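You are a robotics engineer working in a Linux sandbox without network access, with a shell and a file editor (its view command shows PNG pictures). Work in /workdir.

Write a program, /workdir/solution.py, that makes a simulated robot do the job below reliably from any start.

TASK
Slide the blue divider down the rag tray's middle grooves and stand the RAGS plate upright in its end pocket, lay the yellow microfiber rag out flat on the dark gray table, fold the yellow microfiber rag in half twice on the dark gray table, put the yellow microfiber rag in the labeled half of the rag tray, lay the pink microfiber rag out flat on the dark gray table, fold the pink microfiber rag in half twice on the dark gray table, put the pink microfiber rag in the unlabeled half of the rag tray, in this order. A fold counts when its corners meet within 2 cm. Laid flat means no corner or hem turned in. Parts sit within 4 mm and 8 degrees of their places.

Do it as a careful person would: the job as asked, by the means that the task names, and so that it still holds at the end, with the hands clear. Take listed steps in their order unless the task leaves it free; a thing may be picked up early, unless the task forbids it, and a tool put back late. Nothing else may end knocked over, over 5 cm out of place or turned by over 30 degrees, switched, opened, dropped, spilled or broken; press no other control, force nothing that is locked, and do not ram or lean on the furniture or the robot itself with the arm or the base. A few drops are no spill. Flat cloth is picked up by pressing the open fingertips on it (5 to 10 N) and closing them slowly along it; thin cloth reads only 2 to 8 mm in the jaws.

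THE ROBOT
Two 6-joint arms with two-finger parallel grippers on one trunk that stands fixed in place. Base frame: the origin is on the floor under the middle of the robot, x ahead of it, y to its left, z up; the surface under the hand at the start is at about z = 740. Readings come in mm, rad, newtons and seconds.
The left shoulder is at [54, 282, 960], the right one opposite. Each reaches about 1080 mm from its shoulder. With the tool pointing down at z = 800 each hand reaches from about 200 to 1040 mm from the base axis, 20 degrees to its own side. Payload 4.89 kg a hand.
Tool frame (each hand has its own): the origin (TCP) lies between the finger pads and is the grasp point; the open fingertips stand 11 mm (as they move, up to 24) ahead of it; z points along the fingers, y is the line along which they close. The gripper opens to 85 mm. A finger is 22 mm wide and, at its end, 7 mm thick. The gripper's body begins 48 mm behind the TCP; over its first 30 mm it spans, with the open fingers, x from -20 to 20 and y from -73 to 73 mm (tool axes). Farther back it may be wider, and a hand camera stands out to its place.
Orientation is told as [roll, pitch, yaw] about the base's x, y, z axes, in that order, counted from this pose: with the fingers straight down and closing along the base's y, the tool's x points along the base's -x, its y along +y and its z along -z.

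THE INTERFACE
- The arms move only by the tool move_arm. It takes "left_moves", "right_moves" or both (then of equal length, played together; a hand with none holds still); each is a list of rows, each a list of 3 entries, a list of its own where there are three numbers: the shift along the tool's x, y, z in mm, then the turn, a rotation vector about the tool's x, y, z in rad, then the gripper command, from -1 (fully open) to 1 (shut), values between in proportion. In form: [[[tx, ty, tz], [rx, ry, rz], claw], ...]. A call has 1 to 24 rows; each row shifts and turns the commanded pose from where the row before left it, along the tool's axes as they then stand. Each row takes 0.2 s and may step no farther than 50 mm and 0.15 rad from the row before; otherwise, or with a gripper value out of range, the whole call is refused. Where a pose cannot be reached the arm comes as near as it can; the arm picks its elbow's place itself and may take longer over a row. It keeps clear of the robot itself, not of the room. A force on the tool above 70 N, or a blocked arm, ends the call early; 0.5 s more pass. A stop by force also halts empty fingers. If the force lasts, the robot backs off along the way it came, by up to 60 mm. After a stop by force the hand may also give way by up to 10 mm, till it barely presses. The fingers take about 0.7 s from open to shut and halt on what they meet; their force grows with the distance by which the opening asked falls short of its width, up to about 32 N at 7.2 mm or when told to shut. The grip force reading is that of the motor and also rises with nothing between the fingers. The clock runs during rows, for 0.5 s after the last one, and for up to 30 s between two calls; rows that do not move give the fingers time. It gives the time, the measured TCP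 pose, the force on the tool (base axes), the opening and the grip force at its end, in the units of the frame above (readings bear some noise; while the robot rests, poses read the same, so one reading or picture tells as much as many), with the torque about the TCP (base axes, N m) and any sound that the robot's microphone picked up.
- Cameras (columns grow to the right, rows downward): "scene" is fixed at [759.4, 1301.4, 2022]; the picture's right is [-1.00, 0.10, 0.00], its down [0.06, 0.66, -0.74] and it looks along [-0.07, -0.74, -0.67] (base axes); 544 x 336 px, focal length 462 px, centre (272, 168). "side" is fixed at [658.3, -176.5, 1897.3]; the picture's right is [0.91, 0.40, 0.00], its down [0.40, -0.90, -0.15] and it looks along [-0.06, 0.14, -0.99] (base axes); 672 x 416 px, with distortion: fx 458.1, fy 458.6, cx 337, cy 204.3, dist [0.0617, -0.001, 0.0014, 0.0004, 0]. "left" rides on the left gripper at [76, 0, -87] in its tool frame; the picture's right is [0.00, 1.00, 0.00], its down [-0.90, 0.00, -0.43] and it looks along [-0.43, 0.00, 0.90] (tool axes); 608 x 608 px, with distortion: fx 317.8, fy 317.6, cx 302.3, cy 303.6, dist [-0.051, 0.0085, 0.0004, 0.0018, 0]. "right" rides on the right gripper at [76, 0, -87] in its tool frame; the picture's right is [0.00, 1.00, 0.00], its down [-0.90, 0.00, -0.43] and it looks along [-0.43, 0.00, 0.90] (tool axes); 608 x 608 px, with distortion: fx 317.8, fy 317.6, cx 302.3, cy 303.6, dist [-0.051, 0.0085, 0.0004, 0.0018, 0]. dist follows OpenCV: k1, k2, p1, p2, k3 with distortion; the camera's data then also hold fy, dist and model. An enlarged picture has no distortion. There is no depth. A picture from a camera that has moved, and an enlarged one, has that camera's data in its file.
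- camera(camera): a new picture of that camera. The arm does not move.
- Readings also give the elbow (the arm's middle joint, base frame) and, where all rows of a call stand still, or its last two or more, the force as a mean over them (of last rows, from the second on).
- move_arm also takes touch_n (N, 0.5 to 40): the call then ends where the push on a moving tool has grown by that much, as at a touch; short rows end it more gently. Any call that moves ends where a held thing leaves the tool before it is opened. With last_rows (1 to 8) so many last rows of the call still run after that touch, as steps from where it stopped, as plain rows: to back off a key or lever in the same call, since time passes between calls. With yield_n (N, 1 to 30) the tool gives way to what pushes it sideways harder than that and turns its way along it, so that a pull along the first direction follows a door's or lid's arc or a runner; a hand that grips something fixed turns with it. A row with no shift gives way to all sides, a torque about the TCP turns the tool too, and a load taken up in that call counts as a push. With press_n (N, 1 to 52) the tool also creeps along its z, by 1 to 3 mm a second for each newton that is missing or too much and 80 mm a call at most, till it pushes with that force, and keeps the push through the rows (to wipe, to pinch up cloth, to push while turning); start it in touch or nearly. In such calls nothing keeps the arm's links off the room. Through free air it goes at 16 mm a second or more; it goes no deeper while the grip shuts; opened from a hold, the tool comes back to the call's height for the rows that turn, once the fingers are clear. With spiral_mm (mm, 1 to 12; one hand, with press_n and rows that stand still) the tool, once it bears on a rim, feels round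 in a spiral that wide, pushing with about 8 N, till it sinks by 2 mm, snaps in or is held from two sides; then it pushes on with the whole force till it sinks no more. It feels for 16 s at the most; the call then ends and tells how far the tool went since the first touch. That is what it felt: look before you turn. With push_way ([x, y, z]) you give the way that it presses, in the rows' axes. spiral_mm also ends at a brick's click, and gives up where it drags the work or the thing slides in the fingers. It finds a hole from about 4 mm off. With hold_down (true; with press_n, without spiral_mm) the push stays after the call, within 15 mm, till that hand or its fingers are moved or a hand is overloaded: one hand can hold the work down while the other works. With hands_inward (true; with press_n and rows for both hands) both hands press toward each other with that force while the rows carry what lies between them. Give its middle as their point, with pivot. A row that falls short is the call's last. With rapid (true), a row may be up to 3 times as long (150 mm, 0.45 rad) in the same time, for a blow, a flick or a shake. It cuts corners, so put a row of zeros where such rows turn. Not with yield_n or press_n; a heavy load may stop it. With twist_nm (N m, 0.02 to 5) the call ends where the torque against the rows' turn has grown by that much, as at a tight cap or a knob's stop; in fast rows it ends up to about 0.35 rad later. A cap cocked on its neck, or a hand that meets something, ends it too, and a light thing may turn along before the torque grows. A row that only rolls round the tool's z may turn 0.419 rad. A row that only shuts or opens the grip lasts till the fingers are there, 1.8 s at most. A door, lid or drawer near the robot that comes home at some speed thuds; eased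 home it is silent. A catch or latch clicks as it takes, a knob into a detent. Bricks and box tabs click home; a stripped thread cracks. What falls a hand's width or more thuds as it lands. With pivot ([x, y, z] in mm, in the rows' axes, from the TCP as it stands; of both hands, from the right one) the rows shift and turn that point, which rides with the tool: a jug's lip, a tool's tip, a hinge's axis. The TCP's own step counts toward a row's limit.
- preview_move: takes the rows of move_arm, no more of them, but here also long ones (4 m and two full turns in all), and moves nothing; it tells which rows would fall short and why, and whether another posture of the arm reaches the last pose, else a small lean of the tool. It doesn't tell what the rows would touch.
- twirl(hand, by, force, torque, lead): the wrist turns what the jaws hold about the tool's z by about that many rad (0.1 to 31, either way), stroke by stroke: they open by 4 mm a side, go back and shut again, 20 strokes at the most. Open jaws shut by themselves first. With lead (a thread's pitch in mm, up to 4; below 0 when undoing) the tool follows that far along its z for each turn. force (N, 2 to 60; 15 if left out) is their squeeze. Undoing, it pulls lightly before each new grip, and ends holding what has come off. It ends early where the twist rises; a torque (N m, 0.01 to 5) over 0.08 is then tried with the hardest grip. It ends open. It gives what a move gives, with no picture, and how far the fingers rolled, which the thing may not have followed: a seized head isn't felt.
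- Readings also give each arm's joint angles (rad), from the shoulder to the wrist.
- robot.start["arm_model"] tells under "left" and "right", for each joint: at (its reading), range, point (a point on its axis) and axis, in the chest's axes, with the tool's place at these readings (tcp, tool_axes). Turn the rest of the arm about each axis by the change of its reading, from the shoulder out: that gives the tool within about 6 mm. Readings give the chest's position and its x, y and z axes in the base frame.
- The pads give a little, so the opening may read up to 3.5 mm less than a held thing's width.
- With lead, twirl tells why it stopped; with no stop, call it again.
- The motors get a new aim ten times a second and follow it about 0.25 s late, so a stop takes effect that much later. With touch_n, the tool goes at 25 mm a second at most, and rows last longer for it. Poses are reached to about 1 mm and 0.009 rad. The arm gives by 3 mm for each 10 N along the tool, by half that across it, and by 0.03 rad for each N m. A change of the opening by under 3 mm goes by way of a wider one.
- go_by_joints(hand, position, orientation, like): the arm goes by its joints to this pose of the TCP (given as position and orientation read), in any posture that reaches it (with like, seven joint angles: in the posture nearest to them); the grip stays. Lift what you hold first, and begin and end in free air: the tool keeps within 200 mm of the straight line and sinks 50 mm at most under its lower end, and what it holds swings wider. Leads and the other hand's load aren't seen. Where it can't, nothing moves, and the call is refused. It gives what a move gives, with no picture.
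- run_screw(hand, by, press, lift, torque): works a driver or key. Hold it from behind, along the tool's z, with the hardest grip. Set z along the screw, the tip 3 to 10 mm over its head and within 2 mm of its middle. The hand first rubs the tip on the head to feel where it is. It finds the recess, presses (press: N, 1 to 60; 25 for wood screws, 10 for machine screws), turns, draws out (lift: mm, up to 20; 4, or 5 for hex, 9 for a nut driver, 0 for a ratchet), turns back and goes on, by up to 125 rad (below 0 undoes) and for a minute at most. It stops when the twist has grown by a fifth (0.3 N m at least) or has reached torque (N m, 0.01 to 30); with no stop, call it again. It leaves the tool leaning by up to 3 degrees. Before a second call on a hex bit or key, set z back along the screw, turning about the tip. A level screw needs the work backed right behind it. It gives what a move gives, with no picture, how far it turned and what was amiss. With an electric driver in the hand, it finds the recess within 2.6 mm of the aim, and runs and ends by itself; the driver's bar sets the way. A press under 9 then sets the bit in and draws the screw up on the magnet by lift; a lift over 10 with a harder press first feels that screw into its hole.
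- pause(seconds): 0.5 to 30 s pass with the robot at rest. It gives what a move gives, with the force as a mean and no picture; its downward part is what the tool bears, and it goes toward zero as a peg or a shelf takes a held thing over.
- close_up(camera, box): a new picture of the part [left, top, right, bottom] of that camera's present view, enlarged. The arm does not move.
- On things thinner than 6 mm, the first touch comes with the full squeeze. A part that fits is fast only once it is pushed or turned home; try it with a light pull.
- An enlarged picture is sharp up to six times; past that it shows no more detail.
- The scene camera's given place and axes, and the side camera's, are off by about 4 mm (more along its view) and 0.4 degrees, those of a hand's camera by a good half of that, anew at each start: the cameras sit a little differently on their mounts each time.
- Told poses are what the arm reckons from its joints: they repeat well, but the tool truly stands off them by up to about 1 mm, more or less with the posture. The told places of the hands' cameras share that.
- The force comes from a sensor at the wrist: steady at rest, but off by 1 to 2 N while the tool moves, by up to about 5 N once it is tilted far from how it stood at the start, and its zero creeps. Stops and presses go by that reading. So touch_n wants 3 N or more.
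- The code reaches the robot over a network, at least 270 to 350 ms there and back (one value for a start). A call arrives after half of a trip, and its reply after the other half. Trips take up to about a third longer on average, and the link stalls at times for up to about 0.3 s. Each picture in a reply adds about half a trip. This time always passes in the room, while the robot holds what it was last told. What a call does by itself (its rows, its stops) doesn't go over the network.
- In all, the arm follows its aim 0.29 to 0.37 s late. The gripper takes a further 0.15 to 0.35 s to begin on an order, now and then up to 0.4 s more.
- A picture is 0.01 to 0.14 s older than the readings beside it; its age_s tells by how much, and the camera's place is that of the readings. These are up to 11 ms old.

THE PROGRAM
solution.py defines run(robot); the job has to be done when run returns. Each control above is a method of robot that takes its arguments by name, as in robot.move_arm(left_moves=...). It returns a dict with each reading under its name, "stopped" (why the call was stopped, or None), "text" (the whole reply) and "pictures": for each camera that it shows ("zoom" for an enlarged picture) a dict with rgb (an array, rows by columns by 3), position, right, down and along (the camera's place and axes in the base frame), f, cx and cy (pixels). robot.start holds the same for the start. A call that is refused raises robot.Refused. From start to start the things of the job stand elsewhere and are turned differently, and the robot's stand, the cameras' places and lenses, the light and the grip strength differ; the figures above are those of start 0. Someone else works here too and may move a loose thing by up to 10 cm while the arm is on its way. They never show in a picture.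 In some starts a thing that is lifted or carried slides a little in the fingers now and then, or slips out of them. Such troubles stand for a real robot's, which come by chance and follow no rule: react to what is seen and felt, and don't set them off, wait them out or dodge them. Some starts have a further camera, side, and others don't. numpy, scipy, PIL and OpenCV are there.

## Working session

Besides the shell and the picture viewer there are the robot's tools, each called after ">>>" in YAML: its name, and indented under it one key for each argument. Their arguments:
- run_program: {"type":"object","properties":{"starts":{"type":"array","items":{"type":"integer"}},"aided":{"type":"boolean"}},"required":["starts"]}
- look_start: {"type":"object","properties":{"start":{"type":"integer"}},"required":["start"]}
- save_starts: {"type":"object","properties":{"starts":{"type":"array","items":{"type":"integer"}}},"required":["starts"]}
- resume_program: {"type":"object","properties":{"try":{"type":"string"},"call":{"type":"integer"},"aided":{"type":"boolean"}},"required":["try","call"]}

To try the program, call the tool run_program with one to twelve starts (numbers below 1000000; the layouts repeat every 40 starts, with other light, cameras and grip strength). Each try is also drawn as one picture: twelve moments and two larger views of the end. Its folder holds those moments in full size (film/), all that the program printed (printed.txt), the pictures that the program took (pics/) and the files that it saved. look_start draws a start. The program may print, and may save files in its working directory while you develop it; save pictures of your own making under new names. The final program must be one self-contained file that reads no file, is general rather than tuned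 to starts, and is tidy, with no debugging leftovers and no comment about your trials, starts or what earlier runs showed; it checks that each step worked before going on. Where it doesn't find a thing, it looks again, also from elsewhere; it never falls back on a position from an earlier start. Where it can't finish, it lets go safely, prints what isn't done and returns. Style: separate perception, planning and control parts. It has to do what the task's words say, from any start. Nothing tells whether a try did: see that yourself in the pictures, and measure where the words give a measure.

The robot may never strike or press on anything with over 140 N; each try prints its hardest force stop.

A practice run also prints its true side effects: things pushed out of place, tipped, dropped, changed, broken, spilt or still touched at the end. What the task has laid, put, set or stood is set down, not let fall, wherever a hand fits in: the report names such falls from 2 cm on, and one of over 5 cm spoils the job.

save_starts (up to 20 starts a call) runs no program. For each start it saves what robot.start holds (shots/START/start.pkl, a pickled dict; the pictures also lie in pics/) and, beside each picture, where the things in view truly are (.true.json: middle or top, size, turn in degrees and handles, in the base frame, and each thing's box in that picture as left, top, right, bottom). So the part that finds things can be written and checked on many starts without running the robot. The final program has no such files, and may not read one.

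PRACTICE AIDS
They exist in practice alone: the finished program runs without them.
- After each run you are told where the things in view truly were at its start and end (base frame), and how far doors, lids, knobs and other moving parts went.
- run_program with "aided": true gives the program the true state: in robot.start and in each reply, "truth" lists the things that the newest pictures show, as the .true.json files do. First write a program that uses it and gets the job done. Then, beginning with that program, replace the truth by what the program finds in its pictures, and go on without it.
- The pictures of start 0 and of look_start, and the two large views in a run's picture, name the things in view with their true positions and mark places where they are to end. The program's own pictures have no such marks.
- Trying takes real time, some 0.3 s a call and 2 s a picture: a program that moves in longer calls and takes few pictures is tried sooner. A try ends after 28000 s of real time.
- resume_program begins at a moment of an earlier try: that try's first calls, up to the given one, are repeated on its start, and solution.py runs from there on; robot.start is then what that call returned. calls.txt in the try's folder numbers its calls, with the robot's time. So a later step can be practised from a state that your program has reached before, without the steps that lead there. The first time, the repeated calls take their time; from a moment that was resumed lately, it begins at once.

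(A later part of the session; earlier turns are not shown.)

```bash
cd /workdir; cat src/d0_part_plan*; cat src/d2_fold_plan*
```

```text
# ---------------------------------------------------------------- planning: looking, sliding and the flat parts

WIDE_VIEWS = [{h: Pose(np.array([x, SIDE[h] * y, 1180.0]), 0.0, AHEAD * 0.2) for h in HANDS}
              for x, y in ((560, 300), (620, 380), (500, 240))]


def held_at(hand, xy, height, yaw, lean=UPRIGHT, opening=0.0, rows=1):
    return reaching(hand, lambda more: tips_at(xy, height, yaw, lean + more, opening, rows))


def viewpoint(hand, target, distance, yaw=0.0):
    """The open hand that points at the target from this far, as upright as its reach allows."""
    return reaching(hand, lambda lean: Pose(target - Pose(None, yaw, lean).axes[:, 2] * distance, yaw, lean))


def overhead(hand, point, distance, yaw):
    """The viewpoint, at about this yaw, that has the camera over the point."""
    poses = [viewpoint(hand, point + at_height(direction(yaw + slew) * CAMERA_AHEAD, 0), distance, yaw + slew)
             for slew in (0, 0.35, -0.35)]
    return next((pose for pose in poses if within_reach(hand, pose)), poses[0])


def slanting_view(hand, point, way):
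    """The open hand that looks at the point along this level way, at a low angle."""
    def pose(more):
        lean = more - way * 0.7
        return Pose(point - Pose(None, heading(way), lean).axes[:, 2] * 150, heading(way), lean)

    return reaching(hand, pose)


def crosswise(block):
    """The yaw across the block at which the camera is on the robot's side."""
    return min(wrap(block.angle + np.array([0.5, -0.5]) * np.pi), key=abs)


def lookouts(table):
    """Hands and viewpoints from which all of the table is seen."""
    for x, y in ((260, -330), (340, -30), (260, 330), (400, -400), (400, 330), (160, 30)):
        hand = "left" if y > 0 else "right"
        yield hand, viewpoint(hand, at_height([table.front + x, y], TABLE_Z), 400)


def standing_at(hand, xy, yaw, opening, splay=0.0):
    """Open fingertips that stand level just over the table; the wrist leans only across their closing line."""
    sideways = direction(yaw)
    lean = reaching(hand, lambda more: tips_at(xy, 70, yaw, sideways * splay + more, opening), sideways).lean
    return tips_at(xy, 6, yaw, lean, opening)


def both_ways(way):
    """The two yaws at which the fingers close along this way, the smaller first."""
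    return sorted(wrap(closing_along(way) + np.array([0, np.pi])), key=abs)


def slide_path(hand, places, swing, line):
    """Open fingertips, set down along this line, shift a thing to the second place, turn it and shift it on."""
    start, pivot, goal = places
    stops = ([(xy, 0) for xy in np.linspace(start, pivot, 3)]
             + [(pivot, twist) for twist in np.linspace(0, swing, 2 + int(abs(swing) / 0.4))[1:]] + [(goal, swing)])
    paths = [[standing_at(hand, xy, yaw + twist, 84) for xy, twist in stops] for yaw in both_ways(line)]
    return min((path for path in paths if followable(hand, path)), default=None,
               key=lambda path: abs(path[0].yaw + path[-1].yaw))


def upright_slide(hand, places, swing, line):
    """Of the slides with the fingertips more or less along this line, one that leans little; or None."""
    paths = [(abs(slew) / 4, slide_path(hand, places, swing, turned(line, slew))) for slew in (0, 0.8, -0.8, 1.6)]
    costs = [(cost + max(norm(pose.lean) for pose in path), path) for cost, path in paths if path]
    return min(costs, key=lambda option: option[0])[1] if costs else None


def shift_path(block, goal):
    """Open fingertips, set on the holder between its parts or on the tray's floor, take it to the goal."""
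    if block.size is HOLDER_SIZE:
        spots, height, lines = [[0, 6, 0]], HOLDER_SIZE[2], [0]
    else:
        spots, height, lines = [[96, 0, 0], [-96, 0, 0]], 3, [0, np.pi / 2]
    spot = min(spots, key=lambda spot: norm(block.world(spot) - ARM_BASE["right"]))
    start, end = block.world(spot)[:2], goal.world(spot)[:2]
    for line in lines:
        path = slide_path("right", (start, end, end), wrap(goal.angle - block.angle), direction(block.angle + line))
        if path:
            return [pose.raised(height) for pose in path]
    raise Trouble("it is too far away to be drawn nearer")


def grip_pose(part, block, flip=0.0):
    """The upright hand that holds the part by the middle of its top edge."""
    return Pose(at_height(block.middle, TABLE_Z + block.size[2] - part.grip + tip_reach(part.thickness)),
                block.angle + flip, UPRIGHT, 0.0)


def corner_first(seat):
    """The plate goes into its pocket by one corner and is righted against that end, so that the other can't catch.

    Returns the poses over the pocket and with the corner in it, and the path that rights the plate."""
    way = seat.axes[:2, 0] * np.sign(seat.axes[:2, 0] @ (ARM_BASE["right"] - seat.point)[:2])
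    corner = at_height(way * PLATE.length / 2, PLATE.grip - PART_HEIGHT - tip_reach(PLATE.thickness))

    def pose(inward, up, tilt, rows=1):
        lean = way * tilt
        shift = at_height(-way * inward, up) + corner - turn(at_height(across(lean), 0)) @ corner
        return seat.but(point=seat.point + shift, lean=lean, rows=rows)

    return pose(4, 53, 0.28), pose(4, 12, 0.28), [pose(-1.2, 12, 0.13, 4), pose(-0.5, 12, 0, 4)]


def feeling_path(caught):
    """A part that has caught on its groove's edge bears on it lightly and feels from side to side for the gap."""
    return [caught.but(point=caught.point + caught.axes @ [0, aside, 1.3], rows=3) for aside in (0, 1.8, -1.8, 1.2, 0)]


def reach_shift(pose, block, others, table):
    """The least shift of the block over free table that brings the pose, which goes with it, well within reach."""
    if posture("right", pose).spare_reach > 15:
        return None
    nearer = unit(ARM_BASE["right"][:2] - pose.point[:2])
    for distance, slew in itertools.product(range(10, 200, 10), (0, 0.4, -0.4, 0.8, -0.8, 1.1, -1.1)):
        shift = turned(nearer, slew) * distance
        outline = block.shifted(shift).outline
        swept = hull(np.vstack([block.outline, outline]))
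        if (posture("right", pose.but(point=pose.point + at_height(shift, 0))).spare_reach > 25
                and (abs(outline - table.middle) < table.half).all()
                and all(gap_between(swept, other.outline) > 4 for other in others)):
            return shift
    raise Trouble("there is no room to draw it nearer")


def plan_flips(part, standing, goal):
    """Whether the hand is turned round where it takes the part and where it puts it. The plate's front ends outward."""
    options = []
    for flips in itertools.product((0.0, np.pi), repeat=2):
        poses = [unwound("right", grip_pose(part, block, flip)) for block, flip in zip((standing, goal), flips)]
        if all(within_reach("right", pose) for pose in poses):
            travel = abs(poses[0].yaw - poses[1].yaw) + 0.3 * abs(poses[0].yaw)
            options.append((part is PLATE and flips[0] != flips[1], travel, flips))
    if not options:
        raise Trouble(f"the hand doesn't reach the {part.name} upright")
    return min(options)[-1]


# ---------------------------------------------------------------- planning: spreading, folding and stowing

DRAW = ((60.0, 320.0), (-30.0, 305.0), (-30.0, 225.0), (110.0, 115.0), (195.0, 35.0))
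SPREAD_END = 294.0
FOLD_OVERHANG = 20.0
FOLD_END = 284.0
STAGE = 35.0


def place_at_edge(table, blocks, size, then):
    """The y at the table's front edge with room of this size for a rag, where both hands clamp it most easily."""
    costs = {}
    for y in np.arange(10, table.left - 165, 20):
        room = rectangle(np.array([table.front + size[0] / 2, y]), 0, size[0], size[1] + 36)
        if y / 500 < min(costs.values(), default=np.inf) and all(gap_between(room, b.outline) > 0 for b in blocks):
            grips = {h: (np.array([table.front + 3, y + SIDE[h] * (size[1] / 2 - GRIP_INSET)]), OVERHANG + 3) for h in HANDS}
            clamps = plan_clamps(grips, blocks, then)
            if clamps:
                costs[y] = y / 500 + sum(clamp.cost for clamp in clamps.values())
    if not costs:
        raise Trouble("there is no room on the table to lay out a rag")
    return min(costs, key=costs.get)


def work_places(table, blocks):
    """The middle of the place where rags are turned and spread, and the y at which one and two layers are folded."""
    spread_y = place_at_edge(table, blocks, (325, RAG_SIDE + 8),
                             lambda hand, clamp: spread_paths(hand, clamp, table.front, clamp.tips[1]))
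    fold_y = {layers: place_at_edge(table, blocks, (305, RAG_SIDE / layers),
                                    lambda hand, clamp: fold_paths(clamp, table.front, layers))
              for layers in (1, 2)}
    return np.array([table.front + 175, spread_y]), fold_y


def best_side(view, way, liking=0.5):
    """The most trusted side of the rag, with some liking for those that face this way."""
    sides = view.sides()
    if not sides:
        raise Trouble("the rag shows no side")
    return max(sides, key=lambda side: side.trust + liking * side.outward @ way)


def hang_and_draw(clamp, front, y):
    """A rag is lifted till it hangs by its corners; then it is lowered before the table and drawn over its edge."""
    slants = [max(clamp.last_slant, 0) * share for share in (0.5, 0, 0, 0.5, 1)]
    path = [clamp.pose(np.array([front + x, y]), height, slant) for (x, height), slant in zip(DRAW, slants)]
    return clamp.lift(120)[:2] + path[:1], path[1:]


def spread_paths(hand, clamp, front, y):
    """The ways to hang the rag up, to draw it onto the table and to let go."""
    hang, draw = hang_and_draw(clamp, front, y)
    release = clamp.turn_over(np.array([front + SPREAD_END, y]), 0.4 * SIDE[hand])
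    return [hang, draw + release[:1], release[1:]]


def fold_insets(loose):
    """How far from the rag's sides each hand clamps it: clear of open corners, which a finger would turn in."""
    return {h: 33.0 if loose in (None, h) else 2 * GRIP_INSET - 33.0 for h in HANDS}


def fold_grips(near, far, front, insets):
    """For each hand, where it clamps the near end and how far that is from the hem. Corners come right one first."""
    width, grips = norm(far[1] - far[0]), {}
    for hand, share in (("left", 1 - insets["left"] / width), ("right", insets["right"] / width)):
        hem, goal = (right + (left - right) * share for right, left in (near, far))
        along = unit(goal - hem)
        bite = (front + 3 - hem[0]) / along[0]
        grips[hand] = hem + along * bite, bite
    return grips


def fold_ends(clamps, corners, loose):
    """Where the clamps let go, so that the held end comes to lie on the free end with these corners."""
    hem, insets = unit(corners["left"] - corners["right"]), fold_insets(loose)
    middle = (corners["left"] + corners["right"]) / 2 + hem * (insets["right"] - insets["left"]) / 2
    if loose:
        middle = middle + hem * SIDE[loose] * 2.5 - across(hem) * 5.5
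    half = norm(clamps["left"].tips - clamps["right"].tips) / 2
    return {h: middle + hem * SIDE[h] * half - across(hem) * clamp.bite for h, clamp in clamps.items()}


def free_end(clamp, front):
    """Where the rag's other end is expected, behind the clamp, when it has been drawn onto the table for a fold."""
    return np.array([front + FOLD_END + clamp.bite - RAG_SIDE, clamp.tips[1]])


def fold_paths(clamp, front, layers, end=None):
    """The ways to hang the rag up, to draw it onto the table and double it back most of the way, to lay the held
    end on the free one, and to let go. The middle of the pads ends over `end`."""
    hang, draw = hang_and_draw(clamp, front, clamp.tips[1])
    far, expected = np.array([front + FOLD_END, clamp.tips[1]]), free_end(clamp, front) + AHEAD * clamp.bite
    end = expected if end is None else end
    release = clamp.slip_out(end, layers)
    low = release[0].tips[2] - TABLE_Z

    def arc(share, slant):
        xy = far + (expected - far) * share + (end - expected) * np.clip((share - 0.7) / 0.2, 0, 1)
        return clamp.pose(xy, low + 80 * np.sin(np.pi * share), slant)

    back = [arc(share, np.interp(share, [0, 0.6], [clamp.last_slant, 0])) for share in (0, 0.15, 0.3, 0.45, 0.58, 0.7)]
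    lay = [arc(share, clamp.slant * part) for share, part in ((0.8, 0.45), (0.9, 0.9))]
    return [hang, draw + back, lay + release[:1], release[1:]]


def hoist_path(clamp, diagonal):
    """Lifts a folded rag by a corner till it hangs higher than the tray."""
    lift = clamp.lift(diagonal - clamp.bite)
    return lift + [lift[-1].raised(85)]


def stow_paths(clamp, middle, way, diagonal, yaw):
    """The ways to lay a hanging rag along a diagonal of its half of the tray, and to let go."""
    end, hang = middle + way * (diagonal / 2 - clamp.bite - 18), diagonal - clamp.bite

    def poses(*rows):
        return [held_at("right", end - way * back, height, yaw, way * slant, *more) for back, height, slant, *more in rows]

    return (poses((hang - 10, hang + 85, 0), (hang - 10, hang + 15, 0), (hang - 35, hang - 2, 0),
                  (0.55 * hang, 0.72 * hang, 0.15), (0.22 * hang, 0.38 * hang, 0.2), (0, 19, 0.2)),
            poses((0, 19, 0.2, 18, 3), (0, 19, 0.2, 18), (-2, 64, 0.15, 18, 5), (-2, 115, 0, 18)))


def plan_stowing(clamp, tray, middle, diagonal):
    """Of the four diagonals, takes the one within reach that brings the loose corners nearest to the robot."""
    for way in sorted(direction(tray.angle + np.pi / 4 + np.arange(4) * np.pi / 2), key=lambda way: way[0]):
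        for yaw in sorted(both_ways(way), key=lambda yaw: abs(yaw - clamp.yaw)):
            lay, leave = stow_paths(clamp, middle, way, diagonal, yaw)
            if followable("right", lay + leave):
                return lay, leave
    raise Trouble("the tray is out of reach")
```

```bash
cd /workdir; cat src/f1_cloth_ctl*
```

```text
# ---------------------------------------------------------------- control: cloth

class ClothWork:
    """The hands' work on one rag.

    `layers` is how it was last seen to lie (0: anyhow), `way` is where its end or corner faces that is to be taken
    next, and `loose` is the hand on whose side the corners of that end lie open."""

    def __init__(self, arms, scene, colour):
        self.arms, self.scene, self.colour = arms, scene, colour
        self.middle = box_middle(scene.find_rag(colour))
        self.layers, self.way, self.loose = 0, -AHEAD, None

    def view(self):
        """Looks at the rag from right above, wherever it has got to."""
        for _ in range(3):
            over = self.middle
            self.arms.go({"left": viewpoint("left", at_height(over + [5, 0], TABLE_Z), 305)})
            wide = self.arms.look("left")
            outline = rag_outline(wide, self.colour, over, 400, 2.0)
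            self.middle = box_middle(self.scene.find_rag(self.colour) if outline is None else outline)
            if outline is not None and norm(self.middle - over) < 75:
                break
        else:
            raise Trouble(f"the {self.colour} rag can't be seen from above")
        margin = outline + 22 * unit(outline - self.middle)
        view = RagView(self.arms.look("left", wide.box_round(at_height(margin, TABLE_Z))), self.colour, self.middle)
        dev.keep(dev.caller() + '_' + self.colour[0].upper(), self.colour)  #dev
        return view

    def holds(self, hands):
        return all(self.arms.width(h) > 0.8 for h in hands)

    def check_hold(self, hands):
        if not self.holds(hands):
            raise Trouble("the fingers hold nothing")

    def slide(self, start, goal, swing, line, pivot=None):
        """Shifts and turns the rag with open fingertips pressed on it. Wide turns are made well within the table."""
        if pivot is None:
            pivot = self.scene.spot if abs(swing) > 0.35 else start
        path = upright_slide("left", (start, pivot, goal), swing, line)
        if path is None:
            raise Trouble("the rag is out of reach")
        self.arms.rub({"left": path})
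        self.middle = goal + turned(self.middle - start, swing)

    def park(self, _attempt):
        """Slides the rag to the back of the table, unless it leaves room to work on the other where it is."""
        table = self.scene.table
        for _ in range(2):
            view = self.view()
            outline = view.outline - view.centroid
            if view.outline[:, 0].min() > table.front + 350:
                return
            swing = min(np.linspace(-1.2, 1.2, 9), key=lambda a: max(np.ptp(turned(outline, a)[:, 0]), 215) + 10 * abs(a))
            goal = np.array([table.back - 15 - turned(outline, swing)[:, 0].max(),
                             max(view.centroid[1], self.scene.holder.outline[:, 1].max() + 150)])
            self.slide(view.centroid, goal, swing, LEFT, view.centroid)

    def part_from(self, other):
        """Draws the rag clear of the other one, which it would tow along. False if a light pull doesn't part them."""
        arms, scene = self.arms, self.scene
        for pulls_left in (2, 1, 0):
            picture = arms.look_from("left", viewpoint("left", at_height((self.middle + other.middle) / 2, TABLE_Z), 400))
            drawn, held = (rag_outline(picture, rag.colour, scene.table.middle, scene.table.half, 2.0) for rag in (self, other))
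            if drawn is None or held is None:
                return True
            contact, gap = closest_approach(held, drawn)
            dev.keep('both'); dev.result('gap', round(gap))  #dev
            if gap > 10:
                return True
            paths = pulls_left and plan_parting(held, drawn, contact, scene.table, scene.blocks)
            if paths:
                arms.rub(paths, 60, 5, touch_n=4)
            elif pulls_left:
                self.slide(drawn.mean(0), scene.spot, 0.0, LEFT)
        return False

    def to_edge(self, view, locate, target):
        """Moves the rag till the end that is to be taken next juts out over the table's edge, round the target.

        locate(view, way) tells the way in which that end truly faces, and its corners. The last stretch is a pull at
        that end, which keeps the cloth smooth. Returns the last view."""
        for _ in range(6):
            way, ends = locate(view, self.way)
            middle, swing = ends.mean(0), wrap(np.pi - heading(way))
            wide = norm(ends[0] - ends[-1]) > 200
            dev.note('to_edge', (ends - target).ravel(), round(swing, 2))  #dev
            aligned = abs(swing) < 0.2 and abs(middle[1] - target[1]) < 25 and middle[0] > target[0] - 6
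            if aligned and (ends[:, 0].max() if wide else middle[0]) < target[0] + 6:
                return view
            draw = aligned and wide and plan_draw(
                {h: (end + EDGE_OFFSET * [1, -SIDE[h]], [target[0], end[1]] + EDGE_OFFSET * [1, -SIDE[h]], 0.0)
                 for h, end in zip(HANDS, ends[::-1])}, self.scene.blocks)
            if draw:
                self.arms.rub(draw, 80)
            elif aligned:
                start = middle - way * 70
                self.slide(start, start + AHEAD * (target[0] - middle[0]), swing / 2, across(way))
            else:
                goal = target + AHEAD * STAGE + turned(view.centroid - middle, swing)
                self.slide(view.centroid, goal, swing, across(way) if wide else way)
            self.way = -AHEAD
            view = self.view()
        raise Trouble("the rag does not come to the table's edge")

    def side_to_edge(self, view, target):
        """Slides the side that is to be taken next out over the table's edge. Returns its corners and the far ones."""
        lengths = side_lengths(view.frame(self.way))[[0, 2], None]

        def locate(seen, way):
            frame = seen.frame(way)
            ways = unit(frame[[0, 3]] - frame[[1, 2]])
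            return unit(ways.sum(0)), frame[[1, 2]] + ways * lengths

        view = self.to_edge(view, locate, target)
        return locate(view, -AHEAD)[1], view.frame()[[1, 2]]

    def plan(self, grips, then):
        clamps = plan_clamps(grips, self.scene.blocks, then)
        if clamps is None:
            raise Trouble("the rag's end is out of reach")
        dev.note('clamps', *[np.round([*c.tips, *c[1:]], 2).tolist() for c in clamps.values()])  #dev
        return clamps

    def clamp(self, clamps, layers, still=()):
        """Shuts the fingers on the cloth at the table's edge. If a hand gets none, all come away open again."""
        paths = each(clamps, lambda c: c.path(layers))
        self.arms.go(each(paths, lambda p: p[0]), still)
        if not self.arms.move(each(paths, lambda p: p[1:]), speed=150) and self.holds(clamps):
            return True
        self.arms.move(each(paths, lambda p: p[5::-1]), speed=150)
        return False

    def clamp_in_turn(self, clamps):
        """With both fingertips on the rag, clamps it so that one hand always keeps it from sliding off the table.

        If a hand gets no cloth, the other takes the rag back onto the table and lets go."""
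        arms = self.arms
        pin = arms.aim("right")
        arms.move({"right": [pin.but(rows=2)]}, press_n=6, hold_down=True)
        arms.rise(["left"], 50)
        if not self.clamp({"left": clamps["left"]}, 1, still=["right"]):
            inward = unit(self.scene.spot - pin.point[:2])
            arms.move({"right": [pin.but(point=pin.point + at_height(inward * 110, 0))]}, 50, press_n=5)
            arms.rise(["right"], 70)
            return False
        arms.rise(["right"], 50)
        if not self.clamp({"right": clamps["right"]}, 1, still=["left"]):
            arms.go({}, still=["left"])
            clamp = clamps["left"]
            arms.move({"left": [clamp.pose(clamp.tips + AHEAD * 80, 110, clamp.slant / 2),
                                *clamp.turn_over(clamp.tips + AHEAD * 250, 0)]}, speed=150)
            return False
        return True

    def stretch(self):
        """Draws the hands apart till the hanging rag is taut. Returns each hand's y, eased off a little."""
        arms, y = self.arms, self.scene.spot[1]
        arms.move({h: [pose.but(point=pose.point + [0, y + SIDE[h] * 150 - pose.tips[1], 0], rows=12)]
                   for h, pose in arms.aims().items()}, touch_n=4)
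        dev.note('span', round(arms.pose("left").tips[1] - arms.pose("right").tips[1]))  #dev
        return {h: arms.pose(h).tips[1] - SIDE[h] * 4 for h in HANDS}

    def spread(self, draw, corners, overhang, inset):
        """Draws two corners out over the table's edge, clamps them, lets the rag hang and draws it onto the table."""
        arms, front = self.arms, self.scene.table.front
        grips = {h: (np.array([front + 3, y - SIDE[h] * inset]), overhang + 3) for h, y in corners.items()}
        clamps = self.plan(grips, lambda hand, clamp: spread_paths(hand, clamp, front, clamp.tips[1]))
        arms.drag(draw, 100)
        if not self.clamp_in_turn(clamps):
            return
        arms.must({h: spread_paths(h, c, front, c.tips[1] - SIDE[h] * 8)[0] for h, c in clamps.items()})
        paths = {h: spread_paths(h, clamps[h], front, y) for h, y in self.stretch().items()}
        arms.must(each(paths, lambda p: p[1]), speed=180)
        arms.move(each(paths, lambda p: p[2]), speed=150)

    def brush(self, view):
        """Turns back the corner of which most is missing. False if no hand gets there."""
        frame = view.frame()
        missing = view.missing(frame)
        corner = frame[np.argmax(missing)]
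        plan = plan_brush(corner, unit(frame.mean(0) - corner), 2 * missing.max() + 28, self.scene.blocks)
        if plan:
            hand, path = plan
            self.arms.go({hand: path[0]})
            self.arms.must({hand: path[1:]}, speed=80)
        return plan is not None

    def lay_flat(self, attempt):
        """Turns the rag's best side to the robot, draws it straight and spreads the rag from it, till it is flat.

        Near corners that curl up would end on the outside of the folded rag: one more spread turns them over."""
        scene, front, y = self.scene, self.scene.table.front, self.scene.spot[1]
        brushes = draws = spreads = due = 0
        for step in range(24):
            view = self.view()
            if view.is_flat() and spreads >= due:
                dev.flat(self)  #dev
                if due or max(self.corner_rises(view).values(), default=0) < 9:
                    self.layers, self.way, self.loose = 1, -AHEAD, None
                    return view
                brushes, due = 0, spreads + 1
            if view.outline[:, 0].min() < front:
                start = np.maximum(view.centroid, [front + 60, -np.inf])
                self.slide(start, start + AHEAD * (front + 50 - view.outline[:, 0].min()), 0.0, LEFT)
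                continue
            if attempt and not step:
                self.slide(view.centroid, scene.spot, 0.3, LEFT)
                continue
            if brushes and view.is_square() and self.brush(view):
                brushes -= 1
                continue
            doubled = spreads and view.area < 0.6 * RAG_SIDE ** 2
            overhang, inset = (11.0, 13.0) if doubled else (OVERHANG, GRIP_INSET)
            side = best_side(view, -AHEAD, 0.8 if step and draws < 2 else 0.3)
            swing, middle = wrap(np.pi - heading(side.outward)), side.first.point + side.chord / 2
            straight = side.bulge < 25 and side.belly < 14 and norm(side.chord) > 255
            ready = (straight or draws >= 2) and abs(swing) < 0.35 and norm(middle - [front + 45, y]) < 100
            moves = (straightening(side, front - overhang, y, EDGE_OFFSET) if ready
                     else straightening(side, front + 20 + side.belly / 2, y, CORNER_OFFSET))
            paths = abs(swing) < 0.7 and plan_draw(moves, scene.blocks)
            dev.note('draw', round(side.trust, 2), len(side.points), side.chord, round(side.bulge), round(side.belly), round(swing, 2), ready, bool(paths), doubled)  #dev
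            if not paths:
                start = view.centroid + 0.35 * (side.points[len(side.points) // 2] - view.centroid)
                self.slide(start, scene.spot + [40, 0], swing, unit(side.chord))
                draws = 0
                continue
            self.middle, draws = np.array([front + 160, y]), draws + 1
            if ready:
                self.spread(paths, {h: goal[1] + SIDE[h] * EDGE_OFFSET[1] for h, (_, goal, _) in moves.items()}, overhang, inset)
                brushes, draws, spreads = 2, 0, spreads + 1
            else:
                self.arms.rub(paths, 100)
        raise Trouble("the rag does not come to lie flat")

    def free_corner(self, hand, expected):
        """The corner of the rag's free end on this hand's side, as its camera sees it while the rag is doubled back."""
        view = RagView(self.arms.look(hand), self.colour, expected + [25, -SIDE[hand] * 20], (55, 90))
        dev.keep('free_' + self.colour[0].upper(), self.colour)  #dev
        return view.frame()[0 if hand == "right" else 3]

    def fold(self, view, attempt):
        """Folds the end that is to be taken next onto the other end. Returns the view after it."""
        arms, front, layers = self.arms, self.scene.table.front, self.layers
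        near, far = self.side_to_edge(view, np.array([front - FOLD_OVERHANG - 3 * attempt, self.scene.fold_y[layers]]))
        insets = fold_insets(self.loose)
        clamps = self.plan(fold_grips(near, far, front, insets), lambda hand, clamp: fold_paths(clamp, front, layers))
        if not self.clamp(clamps, layers):
            raise Trouble("the fingers miss the rag's end")
        self.layers = 0
        paths = each(clamps, lambda c: fold_paths(c, front, layers))
        arms.must(each(paths, lambda p: p[0]))
        arms.must(each(paths, lambda p: p[1]), speed=160)
        self.check_hold(clamps)
        corners = {h: self.free_corner(h, free_end(c, front) + LEFT * SIDE[h] * insets[h]) for h, c in clamps.items()}
        dev.result('free', *[corners[h] - free_end(c, front) - LEFT * SIDE[h] * insets[h] for h, c in clamps.items()])  #dev
        ends = fold_ends(clamps, corners, self.loose)
        paths = {h: fold_paths(c, front, layers, ends[h]) for h, c in clamps.items()}
        arms.must(each(paths, lambda p: p[2]), speed=100)
        arms.move(each(paths, lambda p: p[3]), speed=150)
        self.middle = (corners["left"] + corners["right"]) / 2 + AHEAD * RAG_SIDE / 4
        view = self.view()
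        dev.folded(self, layers)  #dev
        if not view.is_folded(2 * layers):
            raise Trouble("the rag's corners don't meet")
        self.layers = 2 * layers
        if layers == 1:
            self.choose_end(view)
        else:
            self.way = unit(LEFT * SIDE[self.loose] - AHEAD)
        return view

    def corner_rises(self, view):
        """How far the rag's near corners stand up. Each hand looks across the rag at the one on the other side."""
        frame, rises = view.frame(), {}
        for hand, corner, far in (("left", frame[0], frame[1]), ("right", frame[3], frame[2])):
            along = unit(far - corner)
            outward = -SIDE[hand] * across(along)
            pose = slanting_view(hand, at_height(corner + along * 35, TABLE_Z), outward)
            if followable(hand, [pose], self.scene.blocks):
                rises[hand] = corner_rise(self.arms.look_from(hand, pose), self.colour, corner, along, outward)
                dev.keep('rise_' + self.colour[0].upper(), self.colour)  #dev
        dev.result('rise', *[round(float(r), 1) for r in rises.values()])  #dev
        return rises

    def choose_end(self, view):
        """Of the rag folded once, takes the end whose corners lie flatter: they come out on top."""
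        rises = self.corner_rises(view)
        self.loose = min(HANDS, key=lambda hand: rises.get(hand, 5.0))
        self.way = -LEFT * SIDE[self.loose]

    def stow(self, view, labeled, attempt):
        """Takes the folded rag by its loose corners and lays it in this half of the tray."""
        arms, scene, front = self.arms, self.scene, self.scene.table.front

        def diagonal(seen, way):
            near, _, far, _ = seen.frame(turned(way, -np.pi / 4))
            return far, near - far

        length = norm(diagonal(view, self.way)[1])

        def locate(seen, way):
            far, along = diagonal(seen, way)
            return unit(along), (far + unit(along) * length)[None]

        view = self.to_edge(view, locate, np.array([front - 31 - 3 * attempt, min(scene.spot[1], 100)]))
        way, (corner,) = locate(view, -AHEAD)
        bite = (front + 3 - corner[0]) / -way[0]
        clamp = self.plan({"right": (corner + AHEAD * bite, bite)}, lambda hand, c: [hoist_path(c, length)])["right"]
        if not self.clamp({"right": clamp}, 4):
            raise Trouble("the fingers miss the rag's corner")
        self.layers = 0
        arms.must({"right": hoist_path(clamp, length)}, speed=150)
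        arms.loaded.add("right")
        lay, leave = plan_stowing(clamp, scene.find_tray(), scene.half_middle(labeled), length)
        dev.keep('hanging')  #dev
        arms.go({"right": lay[0]})
        self.check_hold(["right"])
        arms.must({"right": lay[1:]}, speed=100)
        arms.loaded.clear()
        arms.move({"right": leave})

    def check_stowed(self, labeled):
        arms, tray, middle = self.arms, self.scene.tray, self.scene.half_middle(labeled)
        picture = arms.look_from("right", overhead("right", at_height(middle, TABLE_Z), 240, crosswise(tray)))
        view = RagView(picture, self.colour, middle, 200)
        reach = abs(turned(view.outline - middle, -tray.angle)).max()
        dev.keep('tray_' + self.colour[0].upper(), self.colour); dev.stowed(self, reach, turned(view.centroid - middle, -tray.angle))  #dev
        if reach > 102 or not view.is_folded(4, 18):
            raise Trouble("the rag doesn't lie folded in its half of the tray")

    def set_down(self):
        """Lays on the table what cloth the hands may still hold."""
        arms, (x, y) = self.arms, self.scene.spot
        arms.loaded.clear()
        held = {h: pose for h, pose in arms.aims().items() if pose.opening < 1 and self.holds([h])}
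        if held:
            y -= np.mean([pose.tips[1] for pose in held.values()])
            paths = {h: [held_at(h, xy, height, pose.yaw) for xy, height in (
                (pose.tips[:2], 310), ([x - 60, pose.tips[1] + y], 310), ([x + 60, pose.tips[1] + y], 15))]
                for h, pose in held.items()}
            for _ in range(2):
                if not arms.move(paths, speed=150):
                    break
            arms.move({h: [arms.aim(h).but(opening=30, rows=3)] for h in held})
            arms.rise(held, 80)

    def put_away(self, labeled):
        """Flattens, folds and stows the rag. After trouble it goes on from the way in which the rag then lies."""
        def go_on(attempt):
            try:
                view = self.view() if self.layers > 1 else None
                if view is None or not view.is_folded(self.layers):
                    view = self.lay_flat(attempt)
                while self.layers < 4:
                    view = self.fold(view, attempt % 3)
                self.stow(view, labeled, attempt % 3)
            finally:
                self.set_down()

        retried(go_on, 4)
        self.check_stowed(labeled)
```

```bash
cd /workdir; cat src/f0_part_ctl*; cat src/d1_cloth_plan*
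```

```text
# ---------------------------------------------------------------- control: the flat parts

CARRY_Z = 885.0
NUDGES = ((0, 0), (0, 0), (0, 0), (0, 0.7), (0, -0.7), (0.8, 0), (-0.8, 0))


class PartWork:
    """The right hand's work of taking a part from the holder to its place on the tray."""

    def __init__(self, arms, scene, part):
        self.arms, self.scene, self.part = arms, scene, part
        self.flip = self.offset = 0.0
        self.last_place = None
        self.nudges = itertools.cycle(NUDGES)

    def draw_nearer(self):
        """Shifts the tray and the holder, if the upright hand doesn't reach the part's places in them."""
        scene, part = self.scene, self.part
        for _ in range(4):
            tray, holder = scene.tray, scene.holder
            for_tray = reach_shift(grip_pose(part, part.seated(tray)).raised(50), tray, [holder], scene.table)
            for_holder = reach_shift(grip_pose(part, part.standing(holder)).raised(30), holder, [tray], scene.table)
            dev.note('nearer', for_tray, for_holder)  #dev
            if for_tray is not None:
                scene.drag("tray", for_tray)
            elif for_holder is not None:
                scene.drag("holder", for_holder)
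            else:
                return
        raise Trouble("the tray or the holder stays out of reach")

    def holds(self):
        return "right" in self.arms.loaded and self.arms.width("right") > self.arms.asked["right"] + 1

    def holds_by_top(self):
        return self.holds() and abs(self.arms.width("right") - self.part.thickness) < 2.5

    def grip(self, path, middle):
        """Takes open fingers along the path over the top edge of the part, and lifts it. False if they miss it."""
        arms, grip = self.arms, path[-1].but(opening=0.0)
        arms.go({"right": path[0]})
        arms.must({"right": path[1:]}, touch_n=8)
        arms.must({"right": [grip.but(opening=min(10, path[-1].opening)), grip.but(rows=2)]})
        arms.loaded.add("right")
        if not self.holds_by_top():
            dev.result('MISS', self.part.name)  #dev
            self.let_go()
            return False
        self.offset = (middle[:2] - arms.pose("right").point[:2]) @ grip.axes[:2, 0]
        arms.look("right"); dev.keep('gripped'); dev.note('offset', round(self.offset, 2))  #dev
        arms.must({"right": [grip.raised(28).but(rows=4), aloft("right", grip, CARRY_Z)]}, speed=150)
        return True

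    def take_from_holder(self):
        """Takes the part from its slot in the holder. False if it isn't there."""
        scene, part = self.scene, self.part
        for attempt in range(3):
            if attempt:
                scene.find_holder()
            self.draw_nearer()
            expected = part.standing(scene.holder)
            yaw = expected.angle + plan_flips(part, expected, part.seated(scene.tray))[0]
            over = expected.world([0, 0, expected.size[2]]) - at_height(direction(yaw) * (part.length - 70) / 2, 0)
            standing = measure_standing(self.arms.look_from("right", overhead("right", over, 110, yaw)), part, expected)
            dev.keep('see_' + part.name); dev.note('standing', standing and (standing.middle, round(np.degrees(standing.angle), 2), standing.middle - expected.middle))  #dev
            if standing:
                flip, self.flip = plan_flips(part, standing, part.seated(scene.tray))
                grip = grip_pose(part, standing, flip).but(opening=26, rows=8)
                if self.grip([aloft("right", grip, grip.point[2] + part.grip + 12), grip], standing.middle):
                    return True
        return False

    def take_fallen(self, near):
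        """Takes the part from wherever it has got to, most likely near this place."""
        scene, part = self.scene, self.part
        other = DIVIDER.seated(scene.tray) if part is PLATE else PLATE.standing(scene.holder)
        blocks = [*tray_walls(scene.tray), scene.holder, other, scene.table.wall]
        self.flip = plan_flips(part, part.seated(scene.tray), part.seated(scene.tray))[1]
        for _ in range(4):
            slab = scene.find_part(part, near)
            near = self.last_place = slab.middle
            if part is DIVIDER:
                slab = top_first(slab, scene.holder)
            righting, pinch = plan_righting(part, slab, blocks), plan_pinch(part, slab, blocks)
            if righting:
                if self.grip(righting, slab.middle):
                    return
            elif pinch:
                return self.take_lying(slab, pinch)
            else:
                self.arms.rub({"right": plan_freeing(part, slab, blocks, scene.table)}, 40, 5)
        raise Trouble(f"the fallen {part.name} can't be freed")

    def pinch_up(self, slab, pinch):
        """Lifts a lying part by its long edges, with a light squeeze from which it doesn't spring."""
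        arms = self.arms
        arms.go({"right": pinch.pose(slab, -60)})
        arms.must({"right": [pinch.pose(slab, -14)]})
        arms.move({"right": [pinch.pose(slab, 9, rows=10)]}, touch_n=4)
        depth = (slab.middle - arms.pose("right").tips) @ slab.axes[2]
        shut = pinch.pose(slab, depth, PART_HEIGHT).but(opening=PART_HEIGHT - 3)
        arms.must({"right": [shut.but(rows=6), shut.but(rows=3)]})
        dev.result('pinch', round(depth, 1), (slab.axes[:, 2] * 10).round(), arms.width("right"), arms.reading['right_grasp_force'])  #dev
        arms.loaded.add("right")
        arms.must({"right": [shut.raised(15).but(rows=3), aloft("right", shut, CARRY_Z)]}, speed=120)
        return shut.opening

    def take_lying(self, slab, pinch):
        """Lays the part with its top edge out over the table's edge, and grips it by that."""
        arms, scene, part = self.arms, self.scene, self.part
        rags = [hull(scene.find_rag(colour)) for colour in ("yellow", "pink")]
        goal, path = plan_edge_grip(part, pinch, scene.table.front, scene.blocks, rags)
        laid = pinch.pose(goal, part.thickness, PART_HEIGHT).but(opening=self.pinch_up(slab, pinch))
        arms.go({"right": aloft("right", laid, CARRY_Z, AHEAD * 90)})
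        if abs(arms.width("right") - PART_HEIGHT) > 1.7:
            raise Trouble(f"the {part.name} has slipped in the fingers")
        arms.must({"right": [laid.raised(60)]}, speed=120)
        self.lower(laid.raised(15), laid.raised(-4))
        self.let_go()
        arms.go({"right": path[0]})
        arms.look("right"); dev.keep('edge_' + part.name)  #dev
        arms.move({"right": path[1:]}, speed=120)
        arms.loaded.add("right")
        arms.look("right"); dev.keep('edged_' + part.name)  #dev
        arms.must({"right": [aloft("right", path[-1].raised(20), 0, AHEAD * 60),
                             aloft("right", path[-1].but(lean=UPRIGHT), CARRY_Z, AHEAD * 100)]}, speed=120)
        self.offset = 0.0

    def lower(self, start, goal):
        """Lowers the part slowly till it touches. Returns by how much it stays above the goal."""
        self.arms.must({"right": [start]})
        self.arms.move({"right": [goal.but(rows=int(norm(goal.point - start.point) / 1.8))]}, touch_n=3.5)
        if not self.holds():
            raise Trouble(f"the {self.part.name} has slipped out of the fingers")
        now = self.arms.pose("right"); dev.note('  ended', ((now.point - goal.point) @ goal.axes * 10).round(), round(wrap(now.yaw - goal.yaw) * 1e3), now.lean * 1e3, self.arms.reading['right_moment'])  #dev
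        return self.arms.pose("right").point[2] - goal.point[2]

    def insert(self, seat):
        """Lowers the part into its place. False if it catches on the way."""
        start = seat.raised(64 + PART_HEIGHT - self.part.seat_top)
        if self.part is PLATE:
            over, dipped, righting = corner_first(seat)
            if self.lower(over, dipped) > 2:
                return False
            self.arms.must({"right": righting})
            self.arms.look("right"); dev.keep('righted'); dev.result('righted', self.arms.force("right"))  #dev
            start = righting[-1].but()
        for _ in range(3):
            short = self.lower(start, seat.raised(-6)) - 6
            dev.result(self.part.name, 'short', round(short, 1))  #dev
            if short < self.part.catch:
                return True
            path = feeling_path(seat.raised(short))
            self.arms.must({"right": path})
            dev.result('felt', self.arms.force("right"))  #dev
            start = path[-1].but()
        return False

    def let_go(self):
        """The fingers first open by so little that the part settles between them."""
        pose, width = self.arms.aim("right"), max(self.arms.width("right"), self.part.thickness)
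        self.arms.loaded.clear()
        self.last_place = pose.point
        loose = pose.but(opening=width + 3.5)
        self.arms.move({"right": [loose, loose.but(rows=5), pose.but(opening=width + 19, rows=4)]})
        self.arms.rise(["right"], 50)

    def lower_into_tray(self):
        """Lowers the part onto the tray's floor. Returns the pose in which the hand grips a part that stands there."""
        part, tray = self.part, self.scene.tray
        standing = part.upright(tray.world([0 if part is DIVIDER else 95, 0, 0]), tray.angle, 3 + PART_HEIGHT)
        pose = grip_pose(part, standing, plan_flips(part, standing, standing)[0])
        self.arms.go({"right": aloft("right", pose, CARRY_Z)})
        self.lower(pose.raised(36), pose.raised(-36))
        return pose

    def grip_anew(self):
        """Lets the part stand on the tray's floor between loosened fingers, till they have it square by its middle."""
        arms, part = self.arms, self.part
        for _ in range(3):
            grip = self.lower_into_tray()
            grip = grip.but(point=grip.point + grip.axes[:, 0] * self.offset)
            loose = arms.aim("right").but(opening=part.thickness + 3.5)
            arms.move({"right": [loose, loose.but(rows=5)]})
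            arms.move({"right": [grip.but(opening=loose.opening, rows=5), grip.but(rows=4)]})
            arms.must({"right": [grip.raised(30).but(rows=4)]})
            if not self.holds_by_top():
                raise Trouble(f"the {part.name} has slipped out of the fingers")
            self.offset = offset_in_hand(arms.look("right"), part, arms.pose("right"))
            dev.keep('anew_' + part.name); dev.result('anew', round(self.offset, 1), dev.in_hand(arms, part))  #dev
            if abs(self.offset) < 3:
                return

    def aim(self):
        """Holds the part over its place and measures the tray. Returns the pose in which the part is seated."""
        arms, scene, part = self.arms, self.scene, self.part
        for _ in range(4):
            seated = part.seated(scene.tray)
            inward = -direction(scene.tray.angle) * (0 if part is DIVIDER else 18)
            picture = arms.look_from("right", aloft("right", grip_pose(part, seated, self.flip), CARRY_Z, inward))
            tray = measure_block(picture, brightness, scene.tray)
            dev.keep('hover'); dev.note('tray', tray and (tray.middle - scene.tray.middle, round(np.degrees(tray.angle - scene.tray.angle), 2)))  #dev
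            if tray and norm(part.seated(tray).middle - seated.middle) < 6:
                scene.tray = tray
                seat = grip_pose(part, part.seated(tray), self.flip)
                return seat.but(point=seat.point - seat.axes[:, 0] * self.offset)
            scene.find_tray()
        raise Trouble("the tray can't be measured")

    def is_seated(self):
        """Seen from the side, against the tray's white floor, the top edge tells both place and height."""
        scene, part = self.scene, self.part
        seated = part.seated(scene.tray)
        views = [viewpoint("right", seated.world([0, 0, seated.size[2]]), 110, scene.tray.angle + np.pi + slew)
                 for slew in (0, 0.3, -0.3)]
        picture = self.arms.look_from("right", max(views, key=lambda pose: within_reach("right", pose)))
        scene.tray = measure_block(picture, brightness, scene.tray) or scene.tray
        seated = part.seated(scene.tray)
        seen = measure_block(picture, part.feature, seated)
        dev.keep('seated'); dev.result(part.name, 'seen', seen and (turned(seen.middle - seated.middle, -seated.angle), round(np.degrees(seen.angle - seated.angle), 1)))  #dev
        if seen is None:
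            return False
        along, outward = turned(seen.middle - seated.middle, -seated.angle)
        return abs(along) < 8 and -3 < outward < 4.5 and abs(seen.angle - seated.angle) < 0.05

    def put_down(self):
        """Leaves in the tray what the hand may still hold."""
        if self.holds():
            self.lower_into_tray()
            self.let_go()
        self.arms.loaded.clear()

    def take_again(self):
        """After trouble, gets a true hold of the part, wherever it is. False if it sits in its place after all."""
        if self.arms.loaded or self.last_place is None:
            self.last_place = self.arms.pose("right").point
        if not self.holds_by_top():
            self.put_down()
        self.scene.find_tray()
        if not self.holds():
            if self.is_seated():
                return False
            near = self.last_place
            if not self.take_from_holder():
                self.take_fallen(near)
        self.grip_anew()
        return True

    def install(self, attempt):
        arms, part = self.arms, self.part
        if attempt:
            if not self.take_again():
                return
        elif not self.take_from_holder():
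            raise Trouble(f"the {part.name} is not in its holder")
        if not attempt: dev.mishap(self)  #dev
        seat = self.aim()
        if not self.insert(seat.but(point=seat.point + seat.axes[:, :2] @ next(self.nudges))):
            arms.look("right"); dev.keep('stuck')  #dev
            arms.must({"right": [aloft("right", seat, CARRY_Z)]}, speed=100)
            raise Trouble(f"the {part.name} catches on an edge")
        self.let_go()
        if not self.is_seated():
            raise Trouble(f"the {part.name} doesn't sit in its place")

    def fit(self):
        try:
            retried(self.install, 12)
        finally:
            self.put_down()


# ---------------------------------------------------------------- planning: gripping cloth

OVERHANG = 22.0
GRIP_INSET = 27.0
EDGE_OFFSET = np.array([36.0, 24.0])
CORNER_OFFSET = np.array([19.0, 19.0])


class Clamp(NamedTuple):
    """Cloth that juts out over the table's edge is taken from below and above, which leaves no crease.

    The fingers meet at `tips`, by `bite` within the hem. The wrist leans toward the robot by `slant` as they do,
    and toward it by `last_slant` (below zero: away) where they let go; all along it leans left by `splay`."""
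    tips: np.ndarray
    bite: float
    yaw: float
    splay: float
    slant: float
    last_slant: float

    @property
    def cost(self):
        """Splayed fingers wrinkle the cloth most."""
        return 2 * abs(self.splay) + (0.7 - self.slant) + 0.5 * (self.last_slant + 0.2)

    def pose(self, xy, height, slant, opening=0.0, rows=1):
        """The pose with the end of the near finger's pad over xy, at this height."""
        pose = Pose(np.zeros(3), *tipped(self.yaw, LEFT * self.splay, -AHEAD * slant), opening, rows)
        closing = np.array([np.cos(slant), 0, np.sin(slant)])
        return pose._replace(point=at_height(xy, TABLE_Z + height) + closing * opening / 2 - pose.tips)

    def path(self, layers):
        """The lower finger comes in deep, then rises with the drooping cloth on its pad."""
        under, top = -self.bite * np.cos(self.slant), 4 + 9 * abs(np.sin(self.splay))
        deep = max(under - 20, top + 3 + 4 * layers - 84 * np.sin(self.slant))
        rows = ((self.bite + 16, 30, 84, 1), (self.bite + 16, deep, 84, 1), (5, deep, 84, 1),
                (5, max(-1.3 * (self.bite - 3), deep + 2), 82, 2),
                (4 + self.bite * (1 - np.sin(self.slant)), max(under, deep + 8), 76, 3), (5, top - 2, 52, 3),
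                (0, top, 36 + 2 * layers, 1), (0, top, 2 + 2 * layers, 5), (0, top, 0, 2))
        return [self.pose(self.tips - AHEAD * out, height, self.slant, opening, count)
                for out, height, opening, count in rows]

    def turn_over(self, xy, sideways):
        """Lets go at xy of an end that has been drawn away from the robot: the near finger wipes it flat."""
        low, slant = 7 + 10 * abs(np.sin(self.splay)), self.last_slant
        level = max(slant, 0.0)
        rows = ((0, 7, slant, 0, 1), (0, 6, slant, 12, 2), (2, 3, level, 26, 2), (self.bite + 8, 0, level, 26, 4),
                (self.bite + 8, 60, level, 26, 1))
        return [self.pose(xy + (AHEAD + LEFT * sideways) * out, low + up, *how) for out, up, *how in rows]

    def slip_out(self, xy, layers):
        """Lets go at xy, over so many layers, of an end that points to the robot: the lower finger slips from under it."""
        low = 6 + 2 * layers + 9 * abs(np.sin(self.splay))
        held = self.pose(xy, low + 3, self.slant)
        rows = ((self.bite + 6, 0, 30, 6), (self.bite + 12, 2, 34, 1), (self.bite + 12, 60, 34, 1))
        away = [self.pose(xy - AHEAD * back, low + up, self.slant, *how) for back, up, *how in rows]
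        return [held, held.but(opening=10), *away]

    def lift(self, length):
        """Peels the cloth off the table till this length of it hangs from the fingers."""
        return [self.pose(self.tips + AHEAD * 0.6 * length * (1 - np.cos(t)), 4 + length * np.sin(t),
                          self.slant * (1 - t / (np.pi / 2))) for t in np.linspace(0, np.pi / 2, 5)[1:]]


def clamp_choices(hand, tips, bite, blocks, then):
    """For each splay, the most level clamp that the arm can follow through.

    then(hand, clamp) gives the paths that come after it."""
    for splay in (0.0, 0.1 * SIDE[hand], -0.15, -0.3, -0.45, 0.8 * SIDE[hand]):
        for yaw in SIDE[hand] * np.array([-np.pi / 2, np.pi / 2]):
            clamps = (Clamp(tips, bite, yaw, splay, slant, 0.0) for slant in np.arange(0.7, 0.39, -0.05))
            first = next((c for c in clamps if followable(hand, c.path(1), blocks)), None)
            clamps = (first._replace(last_slant=slant) for slant in np.arange(-0.2, 0.45, 0.1) if first)
            clamp = next((c for c in clamps if followable(hand, c.path(1)[-1:] + sum(then(hand, c), []), blocks)), None)
            if clamp:
                yield clamp
                break


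def plan_clamps(grips, blocks, then):
    """A clamp for each hand's grip (tips, bite), such that the arms keep clear of each other; or None."""
    choices = [clamp_choices(hand, *grip, blocks, then) for hand, grip in grips.items()]
    for chosen in sorted(itertools.product(*choices), key=lambda pair: sum(clamp.cost for clamp in pair)):
        clamps = dict(zip(grips, chosen))
        paths = [[{h: pose} for pose in c.path(1) + sum(then(h, c), [])] for h, c in clamps.items()]
        if len(grips) == 1 or all(clearance({**a, **b}) > 8 for a, b in zip(*paths)):
            return clamps
    return None


def straightening(side, x, y, offset):
    """For each hand, how a fingertip moves a corner of the side till it faces the robot at this x: from, to, twist."""
    span = min(RAG_SIDE, len(side.points) + 40 * (side.first.trust + side.second.trust) - 6)
    moves = {}
    for hand, corner, inward in zip(HANDS, (side.first, side.second), side.inward):
        within = offset * [1, -SIDE[hand]]
        twist = wrap(heading(np.sign(within)) - heading(inward))
        moves[hand] = corner.point + turned(within, -twist), np.array([x, y + SIDE[hand] * span / 2]) + within, twist
    return moves


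def plan_draw(moves, blocks):
    """Paths for a fingertip of each hand that make these moves; or None."""
    options = []
    for hand in HANDS:
        start, goal, twist = moves[hand]
        paths = [[held_at(hand, start + (goal - start) * [share ** 2, share], 6, yaw - twist * (1 - share),
                          LEFT * SIDE[hand] * splay * (1 - share)) for share in (0, 0.35, 0.7, 1)]
                 for splay in (0.0, 0.2, 0.4) for yaw in (0.0, -SIDE[hand] * np.pi / 2, SIDE[hand] * np.pi / 2)]
        options.append([path for path in paths if followable(hand, path, blocks)])
    for pair in sorted(itertools.product(*options), key=lambda pair: sum(norm(path[0].lean) for path in pair)):
        rows = [[path[0].raised(70) for path in pair], *zip(*pair)]
        if all(clearance(dict(zip(HANDS, poses))) > 12 for poses in rows):
            return dict(zip(HANDS, pair))
    return None


def plan_parting(held, drawn, contact, table, blocks):
    """Paths on which one fingertip keeps a rag down and the other draws a second, that touches it, away; or None."""
    def spot(outline, depth):
        wanted = contact + unit(outline.mean(0) - contact) * depth
        inner = (outline + 22 * across(unit(np.roll(outline, -5, 0) - np.roll(outline, 5, 0))))[::5]
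        return min((xy for xy in [wanted, *inner] if cv2.pointPolygonTest(np.float32(outline), xy.tolist(), True) > 12),
                   key=lambda xy: norm(xy - wanted), default=outline.mean(0))

    for depth, hands in itertools.product(range(60, 200, 20), (HANDS, HANDS[::-1])):
        stay, start = spot(held, depth), spot(drawn, depth)
        goal = np.clip(start + unit(start - stay) * (70 + depth / 2), *(table.middle + np.outer([-1, 1], table.half - 90)))
        paths = plan_draw(dict(zip(hands, [(stay, stay, 0.0), (start, goal, 0.0)])), blocks)
        if paths:
            return paths
    return None


def plan_brush(corner, inward, depth, blocks):
    """A hand and its path just over the cloth and out over a corner, which turns a flap back; or None."""
    for hand in HANDS if inward[1] < 0 else HANDS[::-1]:
        for yaw in both_ways(inward):
            path = [standing_at(hand, corner + inward * at, yaw, 0).raised(height - 6)
                    for at, height in ((depth, 60), (depth, 4.5), (-14, 4), (-14, 60))]
            if followable(hand, path, blocks):
                return hand, path
    return None
```

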